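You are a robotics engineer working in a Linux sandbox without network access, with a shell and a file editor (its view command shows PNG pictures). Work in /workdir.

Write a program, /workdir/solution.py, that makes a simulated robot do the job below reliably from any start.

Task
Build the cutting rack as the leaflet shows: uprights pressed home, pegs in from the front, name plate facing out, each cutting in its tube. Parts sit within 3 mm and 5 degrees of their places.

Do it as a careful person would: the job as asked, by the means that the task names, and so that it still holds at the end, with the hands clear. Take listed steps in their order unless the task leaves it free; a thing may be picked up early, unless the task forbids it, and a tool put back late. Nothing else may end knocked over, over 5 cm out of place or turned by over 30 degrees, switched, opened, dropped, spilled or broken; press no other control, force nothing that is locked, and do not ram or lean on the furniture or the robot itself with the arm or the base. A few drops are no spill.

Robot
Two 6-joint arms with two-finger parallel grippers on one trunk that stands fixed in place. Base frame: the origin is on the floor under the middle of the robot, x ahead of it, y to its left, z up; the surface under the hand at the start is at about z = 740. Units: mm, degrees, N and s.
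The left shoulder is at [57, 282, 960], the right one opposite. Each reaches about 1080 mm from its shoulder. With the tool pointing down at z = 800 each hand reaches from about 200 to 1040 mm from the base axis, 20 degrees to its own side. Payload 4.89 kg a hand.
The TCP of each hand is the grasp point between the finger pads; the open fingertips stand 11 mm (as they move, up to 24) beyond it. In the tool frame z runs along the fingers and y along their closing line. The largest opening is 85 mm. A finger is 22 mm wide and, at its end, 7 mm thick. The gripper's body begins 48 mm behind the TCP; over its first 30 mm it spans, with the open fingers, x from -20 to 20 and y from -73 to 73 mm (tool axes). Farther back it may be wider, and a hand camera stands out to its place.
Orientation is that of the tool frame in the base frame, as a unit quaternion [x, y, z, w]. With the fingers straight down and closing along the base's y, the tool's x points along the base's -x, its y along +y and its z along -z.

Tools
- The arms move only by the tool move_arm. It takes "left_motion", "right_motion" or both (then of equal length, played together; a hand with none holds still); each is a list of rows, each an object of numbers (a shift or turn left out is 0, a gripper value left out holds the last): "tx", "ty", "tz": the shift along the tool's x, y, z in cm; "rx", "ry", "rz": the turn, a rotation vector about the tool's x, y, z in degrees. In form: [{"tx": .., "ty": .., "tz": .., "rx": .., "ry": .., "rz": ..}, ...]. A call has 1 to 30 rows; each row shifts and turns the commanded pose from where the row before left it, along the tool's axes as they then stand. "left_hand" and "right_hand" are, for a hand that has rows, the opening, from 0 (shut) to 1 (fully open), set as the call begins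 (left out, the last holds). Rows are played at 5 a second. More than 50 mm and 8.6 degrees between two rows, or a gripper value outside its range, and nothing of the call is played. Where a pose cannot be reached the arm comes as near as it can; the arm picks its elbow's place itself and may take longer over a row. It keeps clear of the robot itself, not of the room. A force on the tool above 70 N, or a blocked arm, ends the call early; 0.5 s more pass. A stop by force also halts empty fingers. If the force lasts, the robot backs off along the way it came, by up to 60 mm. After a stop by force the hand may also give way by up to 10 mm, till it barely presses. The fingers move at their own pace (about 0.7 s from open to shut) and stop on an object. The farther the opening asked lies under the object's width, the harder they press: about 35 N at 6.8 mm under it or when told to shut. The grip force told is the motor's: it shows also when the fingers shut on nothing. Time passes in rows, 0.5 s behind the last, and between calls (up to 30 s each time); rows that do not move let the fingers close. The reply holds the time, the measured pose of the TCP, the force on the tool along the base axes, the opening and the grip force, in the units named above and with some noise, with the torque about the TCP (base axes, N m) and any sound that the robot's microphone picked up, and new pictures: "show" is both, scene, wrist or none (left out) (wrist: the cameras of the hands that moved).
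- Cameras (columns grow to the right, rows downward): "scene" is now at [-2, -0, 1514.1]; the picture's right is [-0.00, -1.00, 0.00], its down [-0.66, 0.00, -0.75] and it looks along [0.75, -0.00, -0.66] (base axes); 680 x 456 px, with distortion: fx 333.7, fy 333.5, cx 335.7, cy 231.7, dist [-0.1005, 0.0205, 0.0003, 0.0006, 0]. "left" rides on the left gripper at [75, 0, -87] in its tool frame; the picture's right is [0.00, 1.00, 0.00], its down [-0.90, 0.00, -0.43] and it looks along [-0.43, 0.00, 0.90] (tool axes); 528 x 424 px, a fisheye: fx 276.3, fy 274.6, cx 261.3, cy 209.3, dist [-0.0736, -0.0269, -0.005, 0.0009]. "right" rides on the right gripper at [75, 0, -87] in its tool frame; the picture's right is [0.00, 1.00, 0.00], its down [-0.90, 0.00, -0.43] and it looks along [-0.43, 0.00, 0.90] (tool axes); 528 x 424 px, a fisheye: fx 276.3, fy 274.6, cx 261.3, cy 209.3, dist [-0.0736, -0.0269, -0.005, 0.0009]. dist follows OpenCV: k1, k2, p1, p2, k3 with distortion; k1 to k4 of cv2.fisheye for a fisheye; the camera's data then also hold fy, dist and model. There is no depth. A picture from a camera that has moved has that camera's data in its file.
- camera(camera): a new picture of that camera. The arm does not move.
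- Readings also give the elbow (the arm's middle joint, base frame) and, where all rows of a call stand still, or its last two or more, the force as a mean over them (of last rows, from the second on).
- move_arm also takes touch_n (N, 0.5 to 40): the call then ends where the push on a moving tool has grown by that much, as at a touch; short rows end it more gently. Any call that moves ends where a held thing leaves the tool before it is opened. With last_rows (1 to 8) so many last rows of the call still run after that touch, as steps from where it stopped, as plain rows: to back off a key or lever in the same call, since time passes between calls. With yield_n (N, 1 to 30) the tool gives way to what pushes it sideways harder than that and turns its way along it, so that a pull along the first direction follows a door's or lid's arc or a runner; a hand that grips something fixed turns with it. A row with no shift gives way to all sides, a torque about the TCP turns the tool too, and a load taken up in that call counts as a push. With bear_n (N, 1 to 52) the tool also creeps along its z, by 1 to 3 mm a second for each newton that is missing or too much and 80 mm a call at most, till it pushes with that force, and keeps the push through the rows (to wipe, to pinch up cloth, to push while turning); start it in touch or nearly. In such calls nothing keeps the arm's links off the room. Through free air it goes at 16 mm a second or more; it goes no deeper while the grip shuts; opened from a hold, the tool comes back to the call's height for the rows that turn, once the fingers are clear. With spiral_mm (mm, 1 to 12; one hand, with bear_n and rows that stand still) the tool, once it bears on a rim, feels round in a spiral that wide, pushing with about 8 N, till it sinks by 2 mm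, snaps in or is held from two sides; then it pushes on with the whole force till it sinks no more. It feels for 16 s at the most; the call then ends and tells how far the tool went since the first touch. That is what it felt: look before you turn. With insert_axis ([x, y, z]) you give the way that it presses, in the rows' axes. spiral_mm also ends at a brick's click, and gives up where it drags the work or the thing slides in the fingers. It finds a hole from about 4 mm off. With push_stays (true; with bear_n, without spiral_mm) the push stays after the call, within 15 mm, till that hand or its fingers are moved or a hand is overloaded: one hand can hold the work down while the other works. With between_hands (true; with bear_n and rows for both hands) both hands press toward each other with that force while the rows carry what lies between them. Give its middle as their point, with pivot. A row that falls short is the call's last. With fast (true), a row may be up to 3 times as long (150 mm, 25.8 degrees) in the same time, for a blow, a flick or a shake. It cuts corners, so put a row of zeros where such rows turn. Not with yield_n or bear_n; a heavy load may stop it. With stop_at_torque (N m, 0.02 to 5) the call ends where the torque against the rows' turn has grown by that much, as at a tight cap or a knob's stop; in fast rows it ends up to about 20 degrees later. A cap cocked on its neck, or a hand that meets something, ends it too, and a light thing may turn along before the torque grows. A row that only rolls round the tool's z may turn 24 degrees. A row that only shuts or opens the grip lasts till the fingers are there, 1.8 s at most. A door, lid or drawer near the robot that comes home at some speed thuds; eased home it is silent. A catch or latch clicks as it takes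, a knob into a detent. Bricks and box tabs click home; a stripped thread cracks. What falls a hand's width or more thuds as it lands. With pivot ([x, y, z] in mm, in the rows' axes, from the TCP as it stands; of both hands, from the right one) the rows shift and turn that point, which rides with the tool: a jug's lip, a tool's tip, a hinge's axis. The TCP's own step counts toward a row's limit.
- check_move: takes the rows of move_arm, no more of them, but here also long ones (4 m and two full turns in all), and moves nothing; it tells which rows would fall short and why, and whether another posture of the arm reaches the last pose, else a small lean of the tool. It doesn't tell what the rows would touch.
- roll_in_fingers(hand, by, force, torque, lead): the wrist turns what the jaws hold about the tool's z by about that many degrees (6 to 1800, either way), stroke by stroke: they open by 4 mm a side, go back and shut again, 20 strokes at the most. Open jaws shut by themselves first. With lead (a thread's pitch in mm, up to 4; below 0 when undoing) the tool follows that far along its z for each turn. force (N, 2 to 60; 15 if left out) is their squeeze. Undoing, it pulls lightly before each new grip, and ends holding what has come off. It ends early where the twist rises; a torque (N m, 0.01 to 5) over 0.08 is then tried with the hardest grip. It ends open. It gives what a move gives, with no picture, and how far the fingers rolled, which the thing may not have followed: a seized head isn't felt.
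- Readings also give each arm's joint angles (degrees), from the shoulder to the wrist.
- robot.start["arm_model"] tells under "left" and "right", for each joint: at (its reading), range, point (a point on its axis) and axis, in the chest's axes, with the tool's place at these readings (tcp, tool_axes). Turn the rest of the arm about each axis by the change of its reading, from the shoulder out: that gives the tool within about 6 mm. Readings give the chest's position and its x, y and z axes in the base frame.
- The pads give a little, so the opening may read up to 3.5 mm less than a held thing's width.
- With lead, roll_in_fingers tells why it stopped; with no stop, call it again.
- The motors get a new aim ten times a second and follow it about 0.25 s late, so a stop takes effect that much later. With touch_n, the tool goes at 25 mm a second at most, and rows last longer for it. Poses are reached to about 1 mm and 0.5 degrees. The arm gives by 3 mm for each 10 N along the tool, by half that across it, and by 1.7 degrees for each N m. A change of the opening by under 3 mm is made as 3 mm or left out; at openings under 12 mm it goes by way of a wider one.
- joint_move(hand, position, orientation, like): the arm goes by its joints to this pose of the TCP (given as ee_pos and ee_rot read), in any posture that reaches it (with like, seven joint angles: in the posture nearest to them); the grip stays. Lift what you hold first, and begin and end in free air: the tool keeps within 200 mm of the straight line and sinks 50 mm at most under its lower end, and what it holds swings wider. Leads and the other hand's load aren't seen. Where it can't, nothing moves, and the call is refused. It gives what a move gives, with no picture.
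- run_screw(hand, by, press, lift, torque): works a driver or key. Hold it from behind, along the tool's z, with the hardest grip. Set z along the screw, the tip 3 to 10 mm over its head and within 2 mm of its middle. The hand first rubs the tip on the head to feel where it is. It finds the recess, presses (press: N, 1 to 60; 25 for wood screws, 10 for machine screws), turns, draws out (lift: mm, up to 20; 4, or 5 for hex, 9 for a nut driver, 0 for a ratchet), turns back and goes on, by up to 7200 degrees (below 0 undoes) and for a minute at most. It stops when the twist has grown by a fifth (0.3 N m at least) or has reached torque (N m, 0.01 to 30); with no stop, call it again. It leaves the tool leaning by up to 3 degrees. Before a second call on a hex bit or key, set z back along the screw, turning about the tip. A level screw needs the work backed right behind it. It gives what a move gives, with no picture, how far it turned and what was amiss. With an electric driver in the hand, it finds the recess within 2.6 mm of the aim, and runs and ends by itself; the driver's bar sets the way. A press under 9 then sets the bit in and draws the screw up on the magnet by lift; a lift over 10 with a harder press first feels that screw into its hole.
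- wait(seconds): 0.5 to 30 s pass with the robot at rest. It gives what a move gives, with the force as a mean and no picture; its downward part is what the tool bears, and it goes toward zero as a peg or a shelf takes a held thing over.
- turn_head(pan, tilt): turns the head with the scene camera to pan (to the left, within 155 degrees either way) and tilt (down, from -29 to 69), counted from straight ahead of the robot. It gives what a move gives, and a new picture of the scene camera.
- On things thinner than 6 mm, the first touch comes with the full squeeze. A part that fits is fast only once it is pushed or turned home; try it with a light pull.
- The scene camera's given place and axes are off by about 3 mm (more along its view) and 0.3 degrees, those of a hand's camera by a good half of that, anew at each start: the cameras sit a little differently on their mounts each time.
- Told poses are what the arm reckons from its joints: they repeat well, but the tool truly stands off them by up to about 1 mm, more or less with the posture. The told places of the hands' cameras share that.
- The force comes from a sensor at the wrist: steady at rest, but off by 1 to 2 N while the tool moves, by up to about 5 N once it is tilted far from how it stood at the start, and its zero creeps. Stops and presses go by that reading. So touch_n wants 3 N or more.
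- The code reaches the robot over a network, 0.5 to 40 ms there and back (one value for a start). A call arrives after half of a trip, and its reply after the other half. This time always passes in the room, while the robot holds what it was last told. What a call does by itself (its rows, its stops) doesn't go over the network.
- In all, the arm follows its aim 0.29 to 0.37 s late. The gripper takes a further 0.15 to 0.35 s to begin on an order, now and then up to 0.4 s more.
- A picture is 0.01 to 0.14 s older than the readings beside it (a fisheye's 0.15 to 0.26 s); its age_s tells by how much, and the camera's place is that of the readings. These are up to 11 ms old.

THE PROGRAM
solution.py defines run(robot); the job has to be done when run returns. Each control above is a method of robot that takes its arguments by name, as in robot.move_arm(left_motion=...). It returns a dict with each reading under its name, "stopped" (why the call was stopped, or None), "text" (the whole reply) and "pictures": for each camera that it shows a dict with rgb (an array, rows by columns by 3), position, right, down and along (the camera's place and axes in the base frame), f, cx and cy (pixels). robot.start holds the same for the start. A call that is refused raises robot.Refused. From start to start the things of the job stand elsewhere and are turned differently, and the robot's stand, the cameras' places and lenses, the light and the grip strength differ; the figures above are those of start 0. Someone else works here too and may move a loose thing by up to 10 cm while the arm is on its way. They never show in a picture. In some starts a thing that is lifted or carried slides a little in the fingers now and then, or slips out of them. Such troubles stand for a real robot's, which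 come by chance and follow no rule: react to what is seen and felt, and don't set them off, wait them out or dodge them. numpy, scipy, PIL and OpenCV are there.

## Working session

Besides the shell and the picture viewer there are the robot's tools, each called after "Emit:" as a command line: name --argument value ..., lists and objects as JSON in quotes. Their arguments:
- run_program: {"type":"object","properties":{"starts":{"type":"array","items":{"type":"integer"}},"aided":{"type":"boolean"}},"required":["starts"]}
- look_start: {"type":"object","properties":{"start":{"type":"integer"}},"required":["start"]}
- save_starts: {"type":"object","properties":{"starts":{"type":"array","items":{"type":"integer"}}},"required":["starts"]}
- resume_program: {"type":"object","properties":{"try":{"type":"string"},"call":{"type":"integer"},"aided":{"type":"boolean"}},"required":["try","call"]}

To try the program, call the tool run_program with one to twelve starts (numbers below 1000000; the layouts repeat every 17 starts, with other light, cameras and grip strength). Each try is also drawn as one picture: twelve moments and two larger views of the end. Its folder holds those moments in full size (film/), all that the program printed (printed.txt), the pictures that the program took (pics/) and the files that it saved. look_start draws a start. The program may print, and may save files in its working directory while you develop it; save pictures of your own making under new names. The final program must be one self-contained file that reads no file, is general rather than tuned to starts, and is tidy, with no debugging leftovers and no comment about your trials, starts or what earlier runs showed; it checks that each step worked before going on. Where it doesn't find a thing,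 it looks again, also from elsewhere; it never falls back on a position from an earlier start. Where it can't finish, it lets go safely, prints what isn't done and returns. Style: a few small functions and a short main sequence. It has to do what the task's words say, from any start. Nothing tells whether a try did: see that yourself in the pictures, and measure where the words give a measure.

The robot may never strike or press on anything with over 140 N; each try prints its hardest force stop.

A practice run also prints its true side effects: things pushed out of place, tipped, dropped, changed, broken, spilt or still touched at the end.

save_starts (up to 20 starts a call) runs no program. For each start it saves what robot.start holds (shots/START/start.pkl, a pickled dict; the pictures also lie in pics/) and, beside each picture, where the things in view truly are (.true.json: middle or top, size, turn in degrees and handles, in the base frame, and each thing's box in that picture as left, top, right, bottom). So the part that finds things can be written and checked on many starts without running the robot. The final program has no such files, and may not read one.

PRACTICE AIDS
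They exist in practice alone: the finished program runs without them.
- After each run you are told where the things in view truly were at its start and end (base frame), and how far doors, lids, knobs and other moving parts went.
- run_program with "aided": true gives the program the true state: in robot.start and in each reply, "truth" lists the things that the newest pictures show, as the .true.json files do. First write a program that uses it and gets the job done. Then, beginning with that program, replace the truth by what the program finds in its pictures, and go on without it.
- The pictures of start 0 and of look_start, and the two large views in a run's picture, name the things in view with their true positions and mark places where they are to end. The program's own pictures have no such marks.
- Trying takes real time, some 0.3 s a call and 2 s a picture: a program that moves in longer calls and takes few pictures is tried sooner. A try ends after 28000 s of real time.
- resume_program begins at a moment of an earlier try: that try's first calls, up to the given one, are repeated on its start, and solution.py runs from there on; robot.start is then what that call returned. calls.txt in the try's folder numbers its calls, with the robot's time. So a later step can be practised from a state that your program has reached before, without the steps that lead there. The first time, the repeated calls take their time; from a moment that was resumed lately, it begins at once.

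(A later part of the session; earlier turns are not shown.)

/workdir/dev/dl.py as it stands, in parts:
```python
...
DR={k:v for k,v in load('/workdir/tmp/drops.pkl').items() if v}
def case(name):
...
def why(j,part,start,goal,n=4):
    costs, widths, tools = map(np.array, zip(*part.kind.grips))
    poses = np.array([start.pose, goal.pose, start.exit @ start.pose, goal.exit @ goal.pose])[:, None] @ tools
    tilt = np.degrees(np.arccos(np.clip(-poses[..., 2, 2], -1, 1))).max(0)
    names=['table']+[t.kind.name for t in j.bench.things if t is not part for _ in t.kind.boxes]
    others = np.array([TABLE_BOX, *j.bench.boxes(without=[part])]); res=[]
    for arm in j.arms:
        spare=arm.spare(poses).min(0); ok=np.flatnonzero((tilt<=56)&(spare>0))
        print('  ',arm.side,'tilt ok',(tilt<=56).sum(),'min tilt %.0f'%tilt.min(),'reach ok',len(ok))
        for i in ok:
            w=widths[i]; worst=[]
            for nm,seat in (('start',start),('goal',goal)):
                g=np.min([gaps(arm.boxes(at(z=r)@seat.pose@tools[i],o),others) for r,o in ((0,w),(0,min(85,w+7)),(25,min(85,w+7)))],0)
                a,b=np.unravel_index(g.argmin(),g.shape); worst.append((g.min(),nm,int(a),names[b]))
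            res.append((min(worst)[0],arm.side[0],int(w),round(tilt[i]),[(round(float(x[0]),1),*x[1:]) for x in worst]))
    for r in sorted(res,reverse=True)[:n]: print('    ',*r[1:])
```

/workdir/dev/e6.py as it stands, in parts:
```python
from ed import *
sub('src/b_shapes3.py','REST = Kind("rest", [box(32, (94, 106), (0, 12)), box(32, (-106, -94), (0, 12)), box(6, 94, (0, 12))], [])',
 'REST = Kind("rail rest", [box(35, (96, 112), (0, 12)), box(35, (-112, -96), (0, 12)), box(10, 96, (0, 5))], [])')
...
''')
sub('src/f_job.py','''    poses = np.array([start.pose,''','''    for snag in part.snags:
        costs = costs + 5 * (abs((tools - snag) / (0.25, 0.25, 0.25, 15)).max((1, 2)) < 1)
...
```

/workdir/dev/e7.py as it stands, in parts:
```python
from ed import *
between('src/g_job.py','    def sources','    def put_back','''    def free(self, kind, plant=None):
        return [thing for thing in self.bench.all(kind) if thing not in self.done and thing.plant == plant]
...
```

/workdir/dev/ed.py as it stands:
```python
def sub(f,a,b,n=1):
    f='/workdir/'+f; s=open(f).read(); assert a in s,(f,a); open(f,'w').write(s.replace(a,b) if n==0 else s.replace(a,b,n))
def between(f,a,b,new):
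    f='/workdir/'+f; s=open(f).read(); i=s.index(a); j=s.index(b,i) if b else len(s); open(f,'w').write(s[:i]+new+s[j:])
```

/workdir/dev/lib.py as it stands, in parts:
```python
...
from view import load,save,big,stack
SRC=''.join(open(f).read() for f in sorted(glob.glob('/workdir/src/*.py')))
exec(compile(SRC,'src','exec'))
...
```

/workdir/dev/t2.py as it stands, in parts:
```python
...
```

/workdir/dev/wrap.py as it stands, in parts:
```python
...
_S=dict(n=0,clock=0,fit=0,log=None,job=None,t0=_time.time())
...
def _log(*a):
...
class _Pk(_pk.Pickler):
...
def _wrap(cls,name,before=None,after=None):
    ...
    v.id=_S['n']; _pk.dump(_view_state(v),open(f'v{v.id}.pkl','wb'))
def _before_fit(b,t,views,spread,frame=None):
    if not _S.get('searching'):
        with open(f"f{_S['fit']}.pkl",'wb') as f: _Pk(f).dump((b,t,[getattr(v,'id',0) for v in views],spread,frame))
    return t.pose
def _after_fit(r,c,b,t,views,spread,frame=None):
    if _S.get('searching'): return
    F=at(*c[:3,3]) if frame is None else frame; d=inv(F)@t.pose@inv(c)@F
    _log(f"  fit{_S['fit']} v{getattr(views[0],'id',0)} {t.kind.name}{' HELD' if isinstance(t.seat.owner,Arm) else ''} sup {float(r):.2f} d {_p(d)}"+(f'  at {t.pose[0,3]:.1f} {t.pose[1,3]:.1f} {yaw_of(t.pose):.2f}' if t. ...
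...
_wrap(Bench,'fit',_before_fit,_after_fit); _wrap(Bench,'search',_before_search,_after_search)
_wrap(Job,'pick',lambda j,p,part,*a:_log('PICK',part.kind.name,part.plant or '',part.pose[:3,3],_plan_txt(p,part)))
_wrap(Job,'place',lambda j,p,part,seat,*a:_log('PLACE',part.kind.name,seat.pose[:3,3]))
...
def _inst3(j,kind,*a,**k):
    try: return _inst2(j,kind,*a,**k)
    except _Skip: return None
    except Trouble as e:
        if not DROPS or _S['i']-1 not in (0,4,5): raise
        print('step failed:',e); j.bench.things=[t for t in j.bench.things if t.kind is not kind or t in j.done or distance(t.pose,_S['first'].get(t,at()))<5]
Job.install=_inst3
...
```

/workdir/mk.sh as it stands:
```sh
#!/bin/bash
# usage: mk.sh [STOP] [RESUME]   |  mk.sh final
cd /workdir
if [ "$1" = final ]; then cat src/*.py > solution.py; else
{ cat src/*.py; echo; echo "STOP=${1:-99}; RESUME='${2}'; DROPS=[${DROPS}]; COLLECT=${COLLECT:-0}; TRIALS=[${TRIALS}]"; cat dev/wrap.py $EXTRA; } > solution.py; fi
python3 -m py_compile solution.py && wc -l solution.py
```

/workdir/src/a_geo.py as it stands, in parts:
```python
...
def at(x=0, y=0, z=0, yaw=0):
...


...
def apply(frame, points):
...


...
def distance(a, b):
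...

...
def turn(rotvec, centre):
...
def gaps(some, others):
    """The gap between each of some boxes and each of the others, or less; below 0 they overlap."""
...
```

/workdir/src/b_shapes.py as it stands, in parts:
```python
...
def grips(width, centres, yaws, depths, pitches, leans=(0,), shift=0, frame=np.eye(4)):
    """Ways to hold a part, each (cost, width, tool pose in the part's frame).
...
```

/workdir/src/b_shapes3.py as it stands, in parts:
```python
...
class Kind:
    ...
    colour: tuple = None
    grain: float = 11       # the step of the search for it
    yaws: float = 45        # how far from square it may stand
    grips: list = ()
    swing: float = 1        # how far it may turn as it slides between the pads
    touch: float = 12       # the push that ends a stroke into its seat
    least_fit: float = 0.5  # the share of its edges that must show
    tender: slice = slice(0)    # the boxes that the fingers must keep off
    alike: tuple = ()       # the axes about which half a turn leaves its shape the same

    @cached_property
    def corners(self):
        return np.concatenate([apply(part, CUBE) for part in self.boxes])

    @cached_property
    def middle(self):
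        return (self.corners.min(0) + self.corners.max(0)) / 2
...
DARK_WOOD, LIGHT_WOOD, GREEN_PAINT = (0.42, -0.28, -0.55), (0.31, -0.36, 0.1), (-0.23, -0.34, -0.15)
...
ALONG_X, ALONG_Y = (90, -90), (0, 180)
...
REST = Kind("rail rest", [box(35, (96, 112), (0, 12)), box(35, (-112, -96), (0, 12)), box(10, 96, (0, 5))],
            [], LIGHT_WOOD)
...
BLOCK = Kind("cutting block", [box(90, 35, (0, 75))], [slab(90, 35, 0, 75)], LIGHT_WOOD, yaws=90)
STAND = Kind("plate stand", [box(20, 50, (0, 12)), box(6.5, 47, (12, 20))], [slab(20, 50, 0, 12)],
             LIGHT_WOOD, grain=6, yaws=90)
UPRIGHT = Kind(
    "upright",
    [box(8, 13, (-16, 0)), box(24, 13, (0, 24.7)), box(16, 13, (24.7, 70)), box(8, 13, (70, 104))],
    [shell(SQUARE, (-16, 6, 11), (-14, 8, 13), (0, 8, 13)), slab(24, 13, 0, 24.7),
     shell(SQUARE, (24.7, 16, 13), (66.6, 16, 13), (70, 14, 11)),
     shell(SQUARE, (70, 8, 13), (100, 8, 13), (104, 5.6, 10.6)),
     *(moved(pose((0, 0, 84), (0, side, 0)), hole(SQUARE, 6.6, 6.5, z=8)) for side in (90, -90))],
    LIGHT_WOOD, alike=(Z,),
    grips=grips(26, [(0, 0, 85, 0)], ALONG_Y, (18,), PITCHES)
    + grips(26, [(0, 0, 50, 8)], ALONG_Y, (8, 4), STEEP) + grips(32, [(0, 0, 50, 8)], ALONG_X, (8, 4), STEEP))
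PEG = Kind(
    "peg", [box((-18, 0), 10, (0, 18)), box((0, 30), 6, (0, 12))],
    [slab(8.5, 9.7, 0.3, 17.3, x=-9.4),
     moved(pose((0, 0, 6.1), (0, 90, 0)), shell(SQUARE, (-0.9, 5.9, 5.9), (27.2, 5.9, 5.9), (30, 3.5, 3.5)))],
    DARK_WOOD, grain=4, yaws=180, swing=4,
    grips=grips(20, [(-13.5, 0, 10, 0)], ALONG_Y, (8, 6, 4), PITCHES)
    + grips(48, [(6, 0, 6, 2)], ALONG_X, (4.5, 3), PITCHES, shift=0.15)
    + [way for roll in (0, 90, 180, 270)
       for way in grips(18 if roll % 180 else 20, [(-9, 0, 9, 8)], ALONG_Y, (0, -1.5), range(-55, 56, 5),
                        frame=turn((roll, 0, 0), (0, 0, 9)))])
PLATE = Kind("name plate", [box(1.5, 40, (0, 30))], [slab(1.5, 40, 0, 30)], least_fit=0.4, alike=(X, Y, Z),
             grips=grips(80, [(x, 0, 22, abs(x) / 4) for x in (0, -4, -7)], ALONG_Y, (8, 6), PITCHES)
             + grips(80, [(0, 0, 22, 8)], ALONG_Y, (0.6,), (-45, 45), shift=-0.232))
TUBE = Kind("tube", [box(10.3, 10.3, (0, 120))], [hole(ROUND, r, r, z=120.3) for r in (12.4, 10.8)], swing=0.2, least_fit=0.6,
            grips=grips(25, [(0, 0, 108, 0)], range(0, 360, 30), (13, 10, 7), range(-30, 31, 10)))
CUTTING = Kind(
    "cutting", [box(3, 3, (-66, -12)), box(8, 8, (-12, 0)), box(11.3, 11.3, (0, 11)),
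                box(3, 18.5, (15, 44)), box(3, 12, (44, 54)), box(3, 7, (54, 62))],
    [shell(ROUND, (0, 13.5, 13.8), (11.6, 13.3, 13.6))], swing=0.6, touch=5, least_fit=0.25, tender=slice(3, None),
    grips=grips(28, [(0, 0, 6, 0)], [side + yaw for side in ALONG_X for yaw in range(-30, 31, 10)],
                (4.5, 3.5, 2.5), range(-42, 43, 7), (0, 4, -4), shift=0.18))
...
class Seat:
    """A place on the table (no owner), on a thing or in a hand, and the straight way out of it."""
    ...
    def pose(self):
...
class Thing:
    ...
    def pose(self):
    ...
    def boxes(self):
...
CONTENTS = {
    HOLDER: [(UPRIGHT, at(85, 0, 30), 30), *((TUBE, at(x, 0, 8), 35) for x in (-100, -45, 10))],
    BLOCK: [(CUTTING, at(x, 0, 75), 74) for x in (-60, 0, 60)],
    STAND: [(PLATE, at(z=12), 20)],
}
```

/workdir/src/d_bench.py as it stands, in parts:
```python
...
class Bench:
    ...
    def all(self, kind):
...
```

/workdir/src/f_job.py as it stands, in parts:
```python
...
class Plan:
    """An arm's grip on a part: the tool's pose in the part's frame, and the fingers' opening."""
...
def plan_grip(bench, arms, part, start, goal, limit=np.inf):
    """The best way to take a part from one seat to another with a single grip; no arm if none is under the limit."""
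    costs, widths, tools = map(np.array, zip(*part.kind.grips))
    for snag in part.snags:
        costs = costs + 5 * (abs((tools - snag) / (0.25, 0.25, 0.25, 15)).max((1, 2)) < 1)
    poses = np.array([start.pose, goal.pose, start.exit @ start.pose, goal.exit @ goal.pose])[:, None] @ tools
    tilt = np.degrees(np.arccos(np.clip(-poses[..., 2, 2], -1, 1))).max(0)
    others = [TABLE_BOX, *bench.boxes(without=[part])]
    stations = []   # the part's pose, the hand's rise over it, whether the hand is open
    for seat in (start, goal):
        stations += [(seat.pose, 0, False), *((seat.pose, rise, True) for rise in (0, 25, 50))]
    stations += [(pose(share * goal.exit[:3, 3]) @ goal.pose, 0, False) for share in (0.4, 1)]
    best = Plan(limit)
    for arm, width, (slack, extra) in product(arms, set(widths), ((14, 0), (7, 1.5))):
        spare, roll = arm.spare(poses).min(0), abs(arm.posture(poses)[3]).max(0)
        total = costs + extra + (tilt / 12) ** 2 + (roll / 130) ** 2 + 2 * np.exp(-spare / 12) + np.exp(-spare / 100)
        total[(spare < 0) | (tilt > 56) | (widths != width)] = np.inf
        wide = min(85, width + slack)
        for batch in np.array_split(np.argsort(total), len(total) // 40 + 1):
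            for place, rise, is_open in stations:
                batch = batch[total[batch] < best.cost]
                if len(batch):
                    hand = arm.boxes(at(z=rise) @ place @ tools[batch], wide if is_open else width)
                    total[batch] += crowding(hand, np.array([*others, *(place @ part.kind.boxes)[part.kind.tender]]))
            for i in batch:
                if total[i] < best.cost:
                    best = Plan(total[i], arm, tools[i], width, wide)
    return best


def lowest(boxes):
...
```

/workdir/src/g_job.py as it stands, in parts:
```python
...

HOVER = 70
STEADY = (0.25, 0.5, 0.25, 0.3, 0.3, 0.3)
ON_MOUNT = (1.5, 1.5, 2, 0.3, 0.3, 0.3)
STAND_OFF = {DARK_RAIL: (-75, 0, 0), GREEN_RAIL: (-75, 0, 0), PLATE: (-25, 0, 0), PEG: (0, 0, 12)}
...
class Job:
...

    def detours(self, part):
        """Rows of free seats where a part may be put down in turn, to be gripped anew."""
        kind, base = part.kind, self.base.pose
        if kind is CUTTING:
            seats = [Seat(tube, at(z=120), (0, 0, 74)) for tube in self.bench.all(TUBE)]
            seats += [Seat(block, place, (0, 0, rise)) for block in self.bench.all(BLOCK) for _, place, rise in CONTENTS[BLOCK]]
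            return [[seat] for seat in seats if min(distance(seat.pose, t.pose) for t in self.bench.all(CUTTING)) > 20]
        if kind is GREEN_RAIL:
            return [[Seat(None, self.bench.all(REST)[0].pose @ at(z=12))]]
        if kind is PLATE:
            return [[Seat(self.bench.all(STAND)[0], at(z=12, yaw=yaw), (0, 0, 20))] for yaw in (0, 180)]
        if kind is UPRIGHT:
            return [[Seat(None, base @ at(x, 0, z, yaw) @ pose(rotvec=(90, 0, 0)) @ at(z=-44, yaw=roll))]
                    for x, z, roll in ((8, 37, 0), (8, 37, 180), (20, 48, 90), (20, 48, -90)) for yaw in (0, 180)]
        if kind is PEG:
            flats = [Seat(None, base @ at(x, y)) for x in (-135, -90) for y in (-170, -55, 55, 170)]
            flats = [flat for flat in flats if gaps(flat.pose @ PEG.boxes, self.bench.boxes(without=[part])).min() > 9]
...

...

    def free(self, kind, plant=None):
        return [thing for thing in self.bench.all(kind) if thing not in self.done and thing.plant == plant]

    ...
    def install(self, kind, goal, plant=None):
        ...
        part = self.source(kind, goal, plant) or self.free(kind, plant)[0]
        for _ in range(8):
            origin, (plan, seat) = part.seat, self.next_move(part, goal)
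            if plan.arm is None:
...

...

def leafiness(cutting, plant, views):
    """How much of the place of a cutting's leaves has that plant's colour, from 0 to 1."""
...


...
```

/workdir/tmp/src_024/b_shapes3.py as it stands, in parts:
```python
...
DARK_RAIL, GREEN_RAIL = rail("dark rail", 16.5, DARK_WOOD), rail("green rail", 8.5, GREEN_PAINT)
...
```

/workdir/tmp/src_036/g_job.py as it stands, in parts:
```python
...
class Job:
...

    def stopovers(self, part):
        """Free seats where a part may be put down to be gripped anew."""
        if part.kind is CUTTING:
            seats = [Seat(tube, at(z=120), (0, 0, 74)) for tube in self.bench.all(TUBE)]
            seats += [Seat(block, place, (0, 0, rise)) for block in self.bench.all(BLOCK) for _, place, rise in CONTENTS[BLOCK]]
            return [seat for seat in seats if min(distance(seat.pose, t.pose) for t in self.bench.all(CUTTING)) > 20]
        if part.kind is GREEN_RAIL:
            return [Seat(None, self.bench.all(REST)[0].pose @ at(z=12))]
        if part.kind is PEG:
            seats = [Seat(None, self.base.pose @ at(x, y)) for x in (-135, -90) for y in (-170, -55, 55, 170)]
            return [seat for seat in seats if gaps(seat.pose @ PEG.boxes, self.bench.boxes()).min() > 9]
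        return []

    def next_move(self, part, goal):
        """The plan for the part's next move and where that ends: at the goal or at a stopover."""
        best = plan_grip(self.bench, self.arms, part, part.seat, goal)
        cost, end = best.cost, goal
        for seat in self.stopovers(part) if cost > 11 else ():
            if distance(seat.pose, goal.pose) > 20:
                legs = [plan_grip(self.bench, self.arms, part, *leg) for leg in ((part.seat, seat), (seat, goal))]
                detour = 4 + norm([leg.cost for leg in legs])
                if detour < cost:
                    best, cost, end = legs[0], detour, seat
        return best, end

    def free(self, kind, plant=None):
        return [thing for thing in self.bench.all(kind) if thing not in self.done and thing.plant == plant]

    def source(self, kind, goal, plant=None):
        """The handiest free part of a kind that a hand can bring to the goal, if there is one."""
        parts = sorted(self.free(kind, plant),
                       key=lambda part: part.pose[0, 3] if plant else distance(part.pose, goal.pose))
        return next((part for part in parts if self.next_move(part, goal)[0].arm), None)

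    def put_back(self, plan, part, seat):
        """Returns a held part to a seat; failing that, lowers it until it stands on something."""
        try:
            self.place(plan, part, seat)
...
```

View /workdir/tmp/a.png

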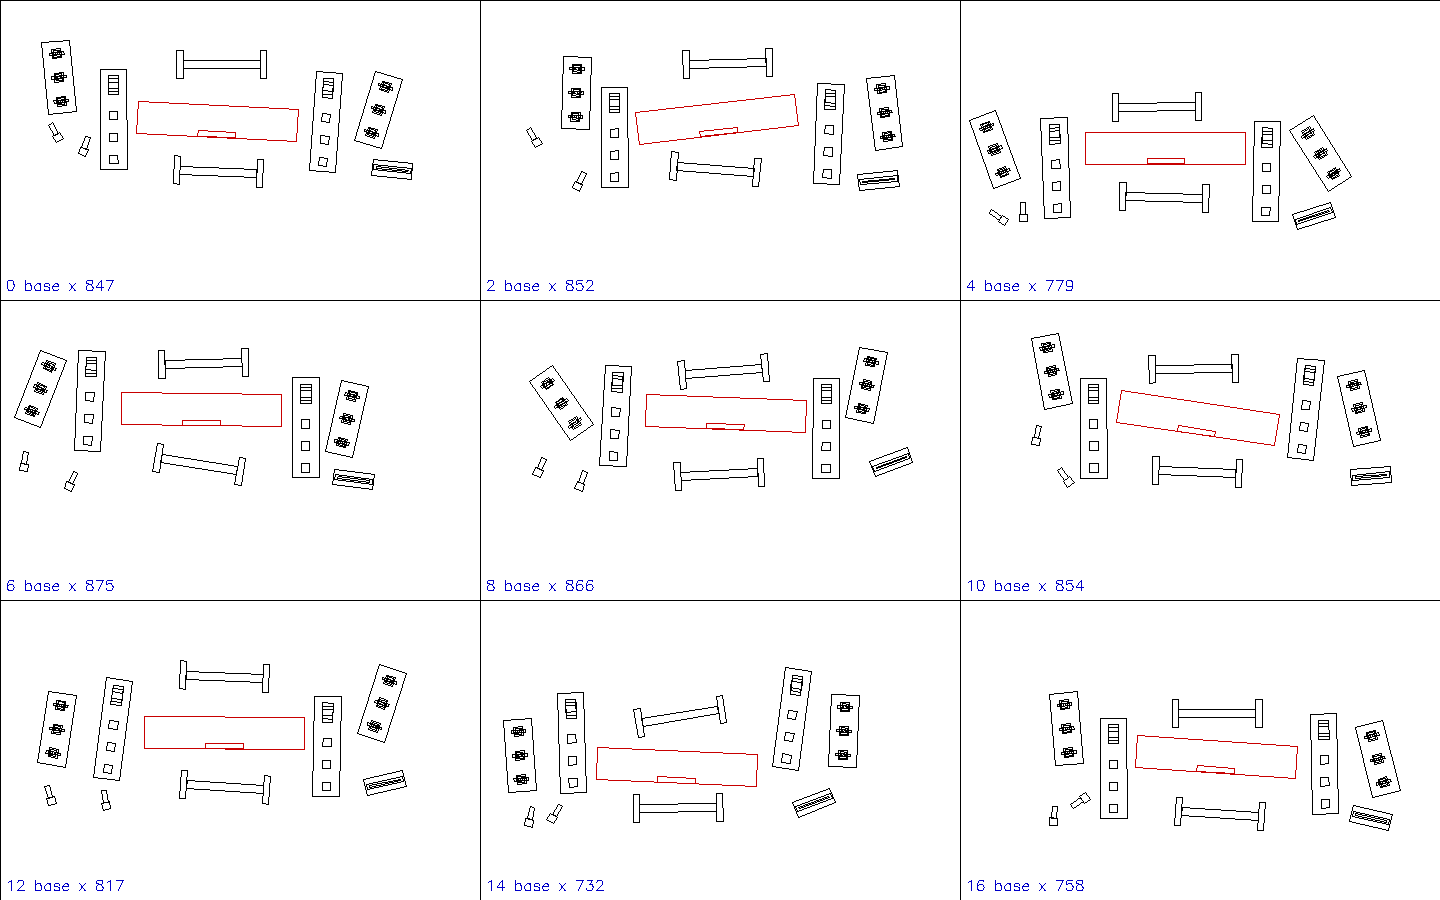

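```bash
cd /workdir/dev; export OMP_NUM_THREADS=1 OPENBLAS_NUM_THREADS=1
cp -r ../src ../tmp/src_c8a
cat > /tmp/e.py <<'E'
from ed import *
between('src/g_job.py','    def detours(self, part):','    def free(self, kind','''    def stopovers(self, part):
        """The free seats where a part may be put down to be gripped anew."""
        kind, base = part.kind, self.base.pose
        if kind is CUTTING:
            seats = [Seat(tube, at(z=120), (0, 0, 74)) for tube in self.bench.all(TUBE)]
            seats += [Seat(block, place, (0, 0, rise)) for block in self.bench.all(BLOCK) for _, place, rise in CONTENTS[BLOCK]]
            return [seat for seat in seats if min(distance(seat.pose, t.pose) for t in self.bench.all(CUTTING)) > 20]
        if kind is GREEN_RAIL:
            return [Seat(None, self.bench.all(REST)[0].pose @ at(z=12))]
        if kind is PLATE:
            return [Seat(self.bench.all(STAND)[0], at(z=12, yaw=yaw), (0, 0, 20)) for yaw in (0, 180)]
        rests = [lying(kind, rotation) for rotation in kind.rests]
        rests = sorted(rests, key=lambda rest: -rest[2, :3] @ part.pose[2, :3])[:1] + rests[:2] * (kind is PEG)
        spots = {UPRIGHT: [at(-22, y, 24, yaw) for y in (-110, 110) for yaw in ALONG_X],
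                 PEG: [at(-150, y, 0, yaw) for y in (-170, 170) for yaw in range(0, 360, 45)]}.get(kind, ())
        places = [base @ spot @ rest for spot in spots for rest in rests]
        others = self.bench.boxes(without=[part, self.base])
        return [Seat(None, place) for place in places if gaps(place @ kind.boxes, others).min() > 9]

    def next_move(self, part, goal):
        """The plan for the part's next move and where that ends: at the goal or on the cheapest way there."""
        stops = [seat for seat in self.stopovers(part) if distance(seat.pose, goal.pose) > 20]
        ways = dict.fromkeys([goal, *stops], (np.inf, Plan(np.inf), goal))   # effort, first plan, first stop
        here, effort, first = part.seat, 0, ()
        while here is not goal:
            for there in ways:
                spent = effort + (0 if there is goal else STOPOVER ** 2)
                allowed = min(ways[there][0], ways[goal][0]) - spent
                if allowed > 0:
                    plan = plan_grip(self.bench, self.arms, part, here, there, np.sqrt(allowed))
                    if plan.arm:
                        ways[there] = spent + plan.cost ** 2, *(first or (plan, there))
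            here = min(ways, key=lambda seat: ways[seat][0])
            effort, *first = ways.pop(here)
        return first

''')
sub('src/g_job.py','HOVER = 70\n','HOVER = 70\nSTOPOVER = 10   # the cost of gripping a part anew\n')
sub('src/g_job.py','def leafiness(','''def lying(kind, rotation):
    """The pose of a part, so turned, that rests with its middle over the origin."""
    place = rotation @ at(*-kind.middle)
    return at(z=-lowest(place @ kind.boxes)) @ place


def leafiness(''')
sub('src/b_shapes3.py','''    alike: tuple = ()  ''','''    rests: tuple = ()       # how it is turned when it lies loose
    alike: tuple = ()  ''')
sub('src/b_shapes3.py','''    LIGHT_WOOD, alike=(Z,),
''','''    LIGHT_WOOD, alike=(Z,),
    rests=[pose(rotvec=(0, 90 + tip, 0)) @ at(yaw=roll) for roll, tip in ((0, 11), (90, 0), (180, 11), (270, 0))],
''')
between('src/b_shapes3.py','    + [way for roll in (0, 90, 180, 270)','PLATE = Kind','''    + [way for roll in (0, 90, 180, 270)
       for way in grips(18 if roll % 180 else 20, [(-8, 0, 10, 8), (-9, 0, 12, 8), (-6, 0, 9, 8)], ALONG_Y, (0,),
                        range(-65, 66, 5), frame=turn((roll, 0, 0), (0, 0, 9)))])
''')
sub('src/b_shapes3.py','''    DARK_WOOD, grain=4, yaws=180, swing=4,
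''','''    DARK_WOOD, grain=4, yaws=180, swing=4,
    rests=[pose(rotvec=(0, tip, 0)) @ pose(rotvec=(roll, 0, 0))
           for roll, tip in ((0, 0), (0, -90), (90, 8), (180, 12), (270, 8))],
''')
sub('src/f_job.py','(tilt > 56)','(tilt > 62)')
sub('src/g_job.py','''        for _ in range(8):
            origin,''','''        for _ in range(12):
            if kind is UPRIGHT and part.seat.owner is None:    # so that the hand will lean over free room
                twins = [part.pose @ twin for twin in kind.twins]
                part.pose = min(twins, key=lambda twin: twin[2, :2] @ np.sign(goal.place[:2, 3]))
            origin,''')
E
python3 /tmp/e.py 2>&1 || (cp /tmp/e.py e_.py; python3 e_.py)
cat > t27.py <<'E'
from dl import *
import time
from multiprocessing import Pool
def one(name):
    j,p,goal=case(name); kind=p.kind
    if kind is UPRIGHT: p.pose=min([p.pose@t for t in kind.twins],key=lambda twin: twin[2, :2] @ np.sign(goal.place[:2, 3]))
    out=f'{name} {kind.name[:5]} {apply(inv(j.base.pose)@p.pose,kind.middle).round()} up {p.pose[2,:3].round(2)}'
    for _ in range(5):
        t=time.time(); pl,s=j.next_move(p,goal)
        if not pl.arm: return out+f' NO WAY {time.time()-t:.0f}s'
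        tl=[np.degrees(np.arccos(-(q.pose@pl.tool)[2,2])) for q in (p.seat,s)]
        out+=f' | {pl.arm.side[0]} c{pl.cost:.0f} w{pl.width} {tl[0]:.0f}/{tl[1]:.0f} {time.time()-t:.0f}s'; p.seat=s
        if s is goal: break
    return out
with Pool(2) as P: print('\n'.join(P.map(one,[n for n in DR if len(sys.argv)<2 or n[-1] in sys.argv[1]],1)))
E
time python3 -W ignore t27.py
```

```text
Traceback (most recent call last):
  File "/tmp/e.py", line 1, in <module>
    from ed import *
ModuleNotFoundError: No module named 'ed'
102drop0 uprig [  4. 175.  70.] up [-0. -0.  1.] | l c0 w26 0/0 0s
102drop1 uprig [  93. -197.   32.] up [-1.  0. -0.] | r c10 w26 10/1 0s | l c27 w26 51/50 0s
103drop0 uprig [  2. 119.  37.] up [-0. -1.  0.] | l c25 w32 45/45 0s
103drop1 uprig [  -7. -358.   21.] up [-0.98  0.01 -0.19] NO WAY 0s
104drop0 uprig [ 31. 193.  84.] up [-0. -0.  1.] | l c1 w26 0/0 0s
104drop1 uprig [  15. -286.   75.] up [-0.  0.  1.] | r c18 w32 35/35 0s
105drop0 uprig [ -4. 187.  77.] up [ 0.15 -0.22  0.96] | l c17 w32 24/35 0s
105drop1 uprig [  15. -182.   84.] up [-0. -0.  1.] | r c0 w26 0/0 0s
106drop0 uprig [-63. 132.  21.] up [-0.98  0.05 -0.18] NO WAY 0s
106drop1 uprig [  23. -151.   37.] up [-0.  1.  0.] | l c25 w32 45/45 0s
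107drop2 dark  [-73.  -8.  16.] up [-0.  0.  1.] NO WAY 3s
107drop3 green [64. -5. 23.] up [-0.23 -0.01  0.97] | l c8 w52 19/6 0s
108drop2 dark  [-86.  10.  13.] up [-0.02  0.04  1.  ] | l c4 w52 3/3 1s
108drop3 green [114.   1.  16.] up [-0.  0.  1.] | l c13 w52 16/16 0s
109drop2 dark  [-106.   -8.   16.] up [-0.  0.  1.] | l c1 w52 0/0 0s
109drop3 green [119.   1.  16.] up [-0. -0.  1.] | l c2 w52 0/0 0s
110drop2 dark  [-150.   11.   16.] up [-0. -0.  1.] | r c2 w52 10/10 0s
110drop3 green [84.  9. 22.] up [-0.01  0.05  1.  ] | r c12 w52 24/22 0s
111drop5 peg [-89.  24.  14.] up [0. 0. 1.] | l c3 w20 10/10 4s | r c2 w20 0/0 0s
111drop6 name  [  18. -438.   27.] up [0. 0. 1.] | r c3 w80 10/10 0s
113drop4 peg [-145.  351.    9.] up [-0.23 -0.05 -0.97] | l c9 w20 3/3 24s | r c31 w20 52/50 23s | r c24 w20 45/45 19s | l c4 w20 0/0 0s
113drop5 peg [-87. 443.   8.] up [-0.22  0.04 -0.98] | l c30 w20 53/50 22s | r c28 w20 40/50 22s | r c3 w20 0/0 0s
113drop6 name  [-145. -422.   22.] up [1. 0. 0.] | r c24 w80 45/45 0s | r c5 w80 10/10 0s
114drop4 peg [-138.  174.    9.] up [-0.13 -0.99  0.02] | l c27 w18 47/50 27s | l c24 w20 45/45 21s | l c3 w20 0/0 0s
114drop5 peg [-164.  437.    8.] up [-0.2  -0.02 -0.98] | l c30 w20 46/55 23s | l c24 w20 45/45 19s | r c3 w20 0/0 0s
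116drop4 peg [-148.  332.   10.] up [-0.12  0.99  0.05] | l c27 w18 47/50 26s | r c23 w20 45/45 15s | l c2 w20 0/0 0s
116drop6 name  [ -66. -204.   15.] up [-0.  0.  1.] | l c3 w80 10/10 0s
real	2m20.655s
user	4m10.429s
sys	0m0.122s
```

```bash
cd /workdir/dev; export OMP_NUM_THREADS=1 OPENBLAS_NUM_THREADS=1
sed -i 's/tilt<=56/tilt<=62/g' dl.py
cat > t29.py <<'E'
from dl import *
for name in sys.argv[1:]:
    j,p,goal=case(name); print(name,(inv(j.base.pose)@p.pose)[:3,3].round(),'up',p.pose[2,:3].round(2),'x',p.pose[:3,0].round(2),'z',p.pose[:3,2].round(2))
    if p.kind is UPRIGHT: p.pose=min([p.pose@t for t in p.kind.twins],key=lambda twin: twin[2, :2] @ np.sign(goal.place[:2, 3]))
    D=j.stopovers(p); print(len(D),'stopovers')
    for s in [goal]+D[:2]:
        print(' to',(inv(j.base.pose)@s.pose)[:3,3].round()); why(j,p,p.seat,s,n=2)
        if s is not goal: print(' on'); why(j,p,s,goal,n=2)
E
python3 -W ignore t29.py 103drop1 106drop0 107drop2
```

```text
103drop1 [  30. -336.   29.] up [ 0.98 -0.01 -0.19] x [-0.17 -0.07  0.98] z [-0.88 -0.43 -0.19]
4 stopovers
 to [   5. -175.   24.]
   left tilt ok 24 min tilt 51 reach ok 0
   right tilt ok 24 min tilt 51 reach ok 24
     r 26 60 [(-21.4, 'start', 10, 'cutting block'), (11.8, 'goal', 16, 'tube')]
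     r 26 60 [(-21.4, 'start', 4, 'cutting block'), (11.8, 'goal', 16, 'tube')]
 to [ -22. -153.   53.]
   left tilt ok 72 min tilt 1 reach ok 0
   right tilt ok 72 min tilt 1 reach ok 44
     r 26 14 [(-13.5, 'start', 3, 'cutting block'), (13.0, 'goal', 0, 'base')]
     r 26 14 [(-13.5, 'start', 9, 'cutting block'), (13.0, 'goal', 0, 'base')]
 on
   left tilt ok 24 min tilt 51 reach ok 24
   right tilt ok 24 min tilt 51 reach ok 0
     l 26 60 [(9.3, 'start', 0, 'base'), (19.5, 'goal', 16, 'tube holder')]
     l 26 60 [(9.3, 'start', 0, 'base'), (17.5, 'goal', 15, 'dark rail')]
 to [-22. -67.  53.]
   left tilt ok 72 min tilt 1 reach ok 0
   right tilt ok 72 min tilt 1 reach ok 72
     r 26 14 [(-13.5, 'start', 3, 'cutting block'), (13.0, 'goal', 0, 'base')]
     r 26 14 [(-13.5, 'start', 9, 'cutting block'), (13.0, 'goal', 0, 'base')]
 on
   left tilt ok 24 min tilt 51 reach ok 0
   right tilt ok 24 min tilt 51 reach ok 24
     r 26 60 [(9.3, 'start', 0, 'base'), (11.8, 'goal', 16, 'tube')]
     r 26 55 [(6.8, 'start', 13, 'tube'), (21.3, 'goal', 16, 'tube')]
106drop0 [-65. 175.  29.] up [-0.98  0.05 -0.18] x [ 0.04  0.18 -0.98] z [ 0.04 -0.98 -0.18]
4 stopovers
 to [  5. 175.  24.]
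   left tilt ok 24 min tilt 51 reach ok 12
   right tilt ok 24 min tilt 51 reach ok 24
     r 26 60 [(-7.5, 'start', 7, 'base'), (20.2, 'goal', 16, 'tube holder')]
     r 26 60 [(-7.5, 'start', 1, 'base'), (17.5, 'goal', 15, 'dark rail')]
 to [ -22. -153.   53.]
   left tilt ok 72 min tilt 3 reach ok 72
   right tilt ok 72 min tilt 3 reach ok 36
     r 26 3 [(-2.9, 'start', 7, 'base'), (15.3, 'goal', 0, 'base')]
     r 26 3 [(-2.9, 'start', 1, 'base'), (15.3, 'goal', 0, 'base')]
 on
   left tilt ok 24 min tilt 51 reach ok 12
   right tilt ok 24 min tilt 51 reach ok 4
     r 26 60 [(9.3, 'start', 0, 'base'), (20.2, 'goal', 16, 'tube holder')]
     r 26 60 [(9.3, 'start', 0, 'base'), (17.5, 'goal', 15, 'dark rail')]
 to [-22. -67.  53.]
   left tilt ok 72 min tilt 3 reach ok 40
   right tilt ok 72 min tilt 3 reach ok 56
     r 26 3 [(-2.9, 'start', 7, 'base'), (15.3, 'goal', 0, 'base')]
     r 26 3 [(-2.9, 'start', 1, 'base'), (15.3, 'goal', 0, 'base')]
 on
   left tilt ok 24 min tilt 51 reach ok 0
   right tilt ok 24 min tilt 51 reach ok 24
     r 26 60 [(-4.4, 'start', 14, 'tube'), (17.5, 'goal', 15, 'dark rail')]
     r 26 60 [(-4.4, 'start', 14, 'tube'), (15.5, 'goal', 15, 'dark rail')]
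107drop2 [-73.  -8.  12.] up [-0.  0.  1.] x [ 1.   -0.01 -0.  ] z [ 0. -0.  1.]
0 stopovers
 to [ 5. -0. 49.]
   left tilt ok 4368 min tilt 0 reach ok 4272
   right tilt ok 4368 min tilt 0 reach ok 1766
     l 52 6 [(-1.6, 'start', 7, 'base'), (11.6, 'goal', 11, 'upright')]
     l 52 6 [(-1.6, 'start', 1, 'base'), (11.6, 'goal', 5, 'upright')]
```

```bash
cd /workdir/dev; export OMP_NUM_THREADS=1 OPENBLAS_NUM_THREADS=1
sed -i "s#glob.glob('/workdir/src/\*.py')#glob.glob(os.environ.get('SRCD','/workdir/src')+'/*.py')#" lib.py
(SRCD=/workdir/tmp/src_036 python3 -W ignore t2.py 0 1 3 6 8 9 12 14 > /tmp/old.txt &  python3 -W ignore t2.py 0 1 3 6 8 9 12 14 > /tmp/new.txt; wait); paste -d'\n' /tmp/old.txt /tmp/new.txt
```

```text
0 uL1 uR1 dL1 gL15 pL3 pL5 nR4 tL2 tL2 tL3 tR4 tR3 tR3 cR4 cL4 cR7 cR5 cL7 cL7 cL14 cL3 10s
0 uL1 uR1 dL1 gL15 pL3 pL5 nR4 tL2 tL2 tL3 tR4 tR3 tR3 cR4 cL4 cR7 cR5 cL7 cL7 cL14 cL3 7s
1 uL0 uR0 dL1 gR14 pL4 pL2 pL7 nR4 tL2 tL2 tL2 tR3 tR2 tR2 cR10 cR6 cR4 cL4 cL4 cL3 5s
1 uL0 uR0 dL1 gR14 pL4 pL3 pL7 nR4 tL2 tL2 tL2 tR3 tR2 tR2 cR10 cR6 cR4 cL4 cL4 cL3 12s
3 uL0 uR0 dR1 gR5 pL3 pL2 pL4 nR3 tL2 tL2 tL2 tR2 tR2 tR2 cR5 cL5 cL4 cR3 cR2 cL2 5s
3 uL0 uR0 dR1 gR5 pL2 pL3 pL4 nR3 tL2 tL2 tL2 tR2 tR2 tR2 cR5 cL5 cL4 cR3 cR2 cL2 12s
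6 uL2 uR1 dL2 gL12 pL3 pL5 nR4 tL3 tL3 tL3 tR7 tL4 tR4 cR5 cL7 cR11 cR9 cL9 cL9 cL6 9s
6 uL2 uR1 dL2 gL12 pL3 pL5 nR4 tL3 tL3 tL3 tR7 tL4 tR4 cL13 cR11 cR9 cL9 cL9 cL6 5s
8 uL1 uR1 dR2 gR16 pL3 pL2 pR3 nR4 tL4 tL3 tL4 tR3 tR3 tR3 cL6 cR5 cR10 cL9 cR6 cR8 cR4 cL4 12s
8 uL1 uR1 dR2 gR16 pL3 pL2 pR3 nR4 tL4 tL3 tL4 tR3 tR3 tR3 cL12 cR10 cL9 cR6 cR8 cR4 cL4 12s
9 uL0 uR0 dL1 gR9 pL2 pL4 nR3 tL2 tL2 tL2 tR3 tR2 tR2 cR8 cL5 cL4 cR12 cL2 cR4 cL2 8s
9 uL0 uR0 dL1 gR9 pL2 pL4 nR3 tL2 tL2 tL2 tR3 tR2 tR2 cR8 cL5 cL4 cR12 cL2 cR4 cL2 7s
12 uL1 uR1 dL1 gL9 pL2 pL4 nR3 tL2 tL2 tL2 tR3 tR2 tR2 cR9 cL6 cL5 cR4 cR5 cL2 4s
12 uL1 uR1 dL1 gL9 pL2 pL4 nR3 tL2 tL2 tL2 tR3 tR2 tR2 cR9 cL6 cL5 cR4 cR5 cL2 4s
14 uL0 uR2 dL1 gL1 pL2 pL2 nR3 tL2 tL2 tL2 tR2 tR2 tR2 cR7 cR3 cL3 cL3 cR3 cL2 4s
14 uL0 uR2 dL1 gL1 pL2 pL2 nR3 tL2 tL2 tL2 tR2 tR2 tR2 cR7 cR3 cL3 cL3 cR3 cL2 5s
```

```bash
cd /workdir; DROPS=4,5,6 ./mk.sh 7
```

```text
1474 solution.py
```

Emit:
run_program --starts '[113,114,116,111]'

```text
start 113: the program ran to its end; ended at 415 s after 311 calls; force stops 0; side effects: none; picture: runs/037_start113/film.png
truly, at the start (base frame, mm): rack base middle [845.0, -63.0, 756.0], turned -90.0 degrees; locking peg middle [709.0, 277.0, 749.0], turned -89.0 degrees; locking peg middle [738.0, 367.0, 749.0], turned 2.0 degrees; dark rail middle [741.0, -50.0, 756.0], turned -90.0 degrees; green rail middle [1012.0, -62.0, 756.0], turned -92.0 degrees; rooting tube middle [737.0, 206.0, 808.0], turned -88.0 degrees; pothos cutting middle [832.0, -463.0, 812.0], turned -81.0 degrees; rooting tube middle [792.0, 208.0, 808.0], turned -88.0 degrees; inch plant cutting middle [936.0, 336.0, 812.0], turned -98.0 degrees; rooting tube middle [847.0, 209.0, 808.0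], turned -88.0 degrees; coleus cutting middle [817.0, 353.0, 812.0], turned -98.0 degrees; rooting tube middle [731.0, -316.0, 808.0], turned -90.0 degrees; pothos cutting middle [951.0, -445.0, 812.0], turned -81.0 degrees; rooting tube middle [786.0, -316.0, 808.0], turned -90.0 degrees; inch plant cutting middle [877.0, 344.0, 812.0], turned -98.0 degrees; rooting tube middle [841.0, -316.0, 808.0], turned -90.0 degrees
truly, at the end (base frame, mm): rack base middle [845.0, -64.0, 756.0], turned -90.0 degrees; locking peg middle [694.0, 283.0, 747.0], turned -40.0 degrees; locking peg middle [738.0, 367.0, 749.0], turned 2.0 degrees; dark rail middle [851.0, -63.0, 793.0], turned -90.0 degrees; green rail middle [851.0, -64.0, 838.0], turned -90.0 degrees; rooting tube middle [737.0, 206.0, 808.0], turned -88.0 degrees; pothos cutting middle [832.0, -463.0, 812.0], turned -81.0 degrees; rooting tube middle [792.0, 208.0, 808.0], turned -88.0 degrees; inch plant cutting middle [936.0, 336.0, 812.0], turned -98.0 degrees; rooting tube middle [847.0, 209.0, 808.0], turned -88.0 degrees; coleus cutting middle [817.0, 353.0, 812.0], turned -98.0 degrees; rooting tube middle [731.0, -316.0, 808.0], turned -90.0 degrees; pothos cutting middle [951.0, -445.0, 812.0], turned -81.0 degrees; rooting tube middle [786.0, -316.0, 808.0], turned -90.0 degrees; inch plant cutting middle [877.0, 344.0, 812.0], turned -98.0 degrees; rooting tube middle [841.0, -316.0, 808.0], turned -90.0 degrees
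A move ended early: injected drop; trying again
TypeError: _before_fit() got an unexpected keyword argument 'least_fit'

start 114: the program ran to its end; ended at 426 s after 316 calls; force stops 0; side effects: none; picture: runs/037_start114/film.png
truly, at the start (base frame, mm): rack base middle [817.0, 38.0, 756.0], turned -90.0 degrees; locking peg middle [649.0, 336.0, 749.0], turned -82.0 degrees; locking peg middle [661.0, 475.0, 749.0], turned -73.0 degrees; dark rail middle [682.0, 37.0, 756.0], turned -94.0 degrees; green rail middle [958.0, 38.0, 756.0], turned -92.0 degrees; rooting tube middle [728.0, 331.0, 808.0], turned -98.0 degrees; pothos cutting middle [835.0, -336.0, 812.0], turned -108.0 degrees; rooting tube middle [782.0, 323.0, 808.0], turned -98.0 degrees; inch plant cutting middle [886.0, 448.0, 812.0], turned -99.0 degrees; rooting tube middle [837.0, 316.0, 808.0], turned -98.0 degrees; coleus cutting middle [768.0, 467.0, 812.0], turned -99.0 degrees; rooting tube middle [684.0, -216.0, 808.0], turned -91.0 degrees; pothos cutting middle [949.0, -373.0, 812.0], turned -108.0 degrees; rooting tube middle [739.0, -217.0, 808.0], turned -91.0 degrees; inch plant cutting middle [827.0, 457.0, 812.0], turned -99.0 degrees; rooting tube middle [794.0, -218.0, 808.0], turned -91.0 degrees
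truly, at the end (base frame, mm): rack base middle [817.0, 38.0, 756.0], turned -90.0 degrees; locking peg middle [668.0, 223.0, 749.0], turned 98.0 degrees; locking peg middle [661.0, 475.0, 749.0], turned -73.0 degrees; dark rail middle [822.0, 38.0, 793.0], turned -90.0 degrees; green rail middle [822.0, 38.0, 838.0], turned -90.0 degrees; rooting tube middle [728.0, 331.0, 808.0], turned -98.0 degrees; pothos cutting middle [835.0, -336.0, 812.0], turned -108.0 degrees; rooting tube middle [782.0, 323.0, 808.0], turned -98.0 degrees; inch plant cutting middle [886.0, 448.0, 812.0], turned -99.0 degrees; rooting tube middle [837.0, 316.0, 808.0], turned -98.0 degrees; coleus cutting middle [768.0, 467.0, 812.0], turned -99.0 degrees; rooting tube middle [684.0, -216.0, 808.0], turned -91.0 degrees; pothos cutting middle [949.0, -373.0, 812.0], turned -108.0 degrees; rooting tube middle [739.0, -217.0, 808.0], turned -91.0 degrees; inch plant cutting middle [827.0, 457.0, 812.0], turned -99.0 degrees; rooting tube middle [794.0, -219.0, 808.0], turned -91.0 degrees
A move ended early: injected drop; trying again
TypeError: _before_fit() got an unexpected keyword argument 'least_fit'

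start 116: the program ran to its end; ended at 428 s after 316 calls; force stops 0; side effects: none; picture: runs/037_start116/film.png
truly, at the start (base frame, mm): rack base middle [731.0, 107.0, 756.0], turned -92.0 degrees; locking peg middle [617.0, 412.0, 749.0], turned -124.0 degrees; locking peg middle [608.0, 475.0, 749.0], turned -104.0 degrees; dark rail middle [630.0, 105.0, 756.0], turned -89.0 degrees; green rail middle [860.0, 99.0, 756.0], turned -81.0 degrees; rooting tube middle [693.0, 368.0, 808.0], turned -88.0 degrees; pothos cutting middle [762.0, -307.0, 812.0], turned -92.0 degrees; rooting tube middle [748.0, 369.0, 808.0], turned -88.0 degrees; inch plant cutting middle [822.0, 504.0, 812.0], turned -87.0 degrees; rooting tube middle [803.0, 371.0, 808.0], turned -88.0 degrees; coleus cutting middle [702.0, 497.0, 812.0], turned -87.0 degrees; rooting tube middle [754.0, -166.0, 808.0], turned -98.0 degrees; pothos cutting middle [882.0, -312.0, 812.0], turned -92.0 degrees; rooting tube middle [808.0, -173.0, 808.0], turned -98.0 degrees; inch plant cutting middle [762.0, 501.0, 812.0], turned -87.0 degrees; rooting tube middle [863.0, -181.0, 808.0], turned -98.0 degrees
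truly, at the end (base frame, mm): rack base middle [731.0, 107.0, 756.0], turned -92.0 degrees; locking peg middle [568.0, 398.0, 747.0], turned -121.0 degrees; locking peg middle [608.0, 475.0, 749.0], turned -104.0 degrees; dark rail middle [737.0, 107.0, 793.0], turned -92.0 degrees; green rail middle [737.0, 107.0, 838.0], turned -92.0 degrees; rooting tube middle [693.0, 368.0, 808.0], turned -88.0 degrees; pothos cutting middle [762.0, -307.0, 812.0], turned -92.0 degrees; rooting tube middle [748.0, 369.0, 808.0], turned -88.0 degrees; inch plant cutting middle [822.0, 504.0, 812.0], turned -87.0 degrees; rooting tube middle [803.0, 371.0, 808.0], turned -88.0 degrees; coleus cutting middle [702.0, 497.0, 812.0], turned -87.0 degrees; rooting tube middle [754.0, -166.0, 808.0], turned -98.0 degrees; pothos cutting middle [882.0, -312.0, 812.0], turned -92.0 degrees; rooting tube middle [808.0, -173.0, 808.0], turned -98.0 degrees; rooting tube middle [863.0, -181.0, 808.0], turned -98.0 degrees; coleus cutting middle [822.0, -310.0, 812.0], turned -92.0 degrees
A move ended early: injected drop; trying again
TypeError: _before_fit() got an unexpected keyword argument 'least_fit'

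start 111: the program ran to its end; ended at 439 s after 312 calls; force stops 0; side effects: none; picture: runs/037_start111/film.png
truly, at the start (base frame, mm): rack base middle [796.0, 43.0, 756.0], turned -95.0 degrees; locking peg middle [710.0, 388.0, 749.0], turned -85.0 degrees; locking peg middle [679.0, 439.0, 749.0], turned -95.0 degrees; dark rail middle [685.0, 50.0, 756.0], turned -90.0 degrees; green rail middle [954.0, 10.0, 756.0], turned -96.0 degrees; rooting tube middle [666.0, 305.0, 808.0], turned -86.0 degrees; pothos cutting middle [854.0, -323.0, 812.0], turned -90.0 degrees; rooting tube middle [721.0, 308.0, 808.0], turned -86.0 degrees; inch plant cutting middle [884.0, 455.0, 812.0], turned -99.0 degrees; rooting tube middle [775.0, 312.0, 808.0], turned -86.0 degrees; coleus cutting middle [765.0, 474.0, 812.0], turned -99.0 degrees; rooting tube middle [642.0, -215.0, 808.0], turned -88.0 degrees; pothos cutting middle [974.0, -324.0, 812.0], turned -90.0 degrees; rooting tube middle [697.0, -213.0, 808.0], turned -88.0 degrees; inch plant cutting middle [825.0, 465.0, 812.0], turned -99.0 degrees; rooting tube middle [752.0, -211.0, 808.0], turned -88.0 degrees
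truly, at the end (base frame, mm): rack base middle [796.0, 43.0, 756.0], turned -95.0 degrees; locking peg middle [625.0, 243.0, 749.0], turned -58.0 degrees; locking peg middle [679.0, 439.0, 749.0], turned -95.0 degrees; dark rail middle [801.0, 43.0, 793.0], turned -95.0 degrees; green rail middle [802.0, 43.0, 838.0], turned -95.0 degrees; rooting tube middle [666.0, 305.0, 808.0], turned -86.0 degrees; pothos cutting middle [854.0, -323.0, 812.0], turned -90.0 degrees; rooting tube middle [721.0, 308.0, 808.0], turned -86.0 degrees; inch plant cutting middle [884.0, 455.0, 812.0], turned -99.0 degrees; rooting tube middle [775.0, 312.0, 808.0], turned -86.0 degrees; coleus cutting middle [765.0, 474.0, 812.0], turned -99.0 degrees; rooting tube middle [642.0, -215.0, 808.0], turned -88.0 degrees; pothos cutting middle [974.0, -324.0, 812.0], turned -90.0 degrees; rooting tube middle [697.0, -213.0, 808.0], turned -88.0 degrees; inch plant cutting middle [825.0, 465.0, 812.0], turned -99.0 degrees; rooting tube middle [752.0, -211.0, 808.0], turned -88.0 degrees
A move ended early: injected drop; trying again
TypeError: _before_fit() got an unexpected keyword argument 'least_fit'
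```

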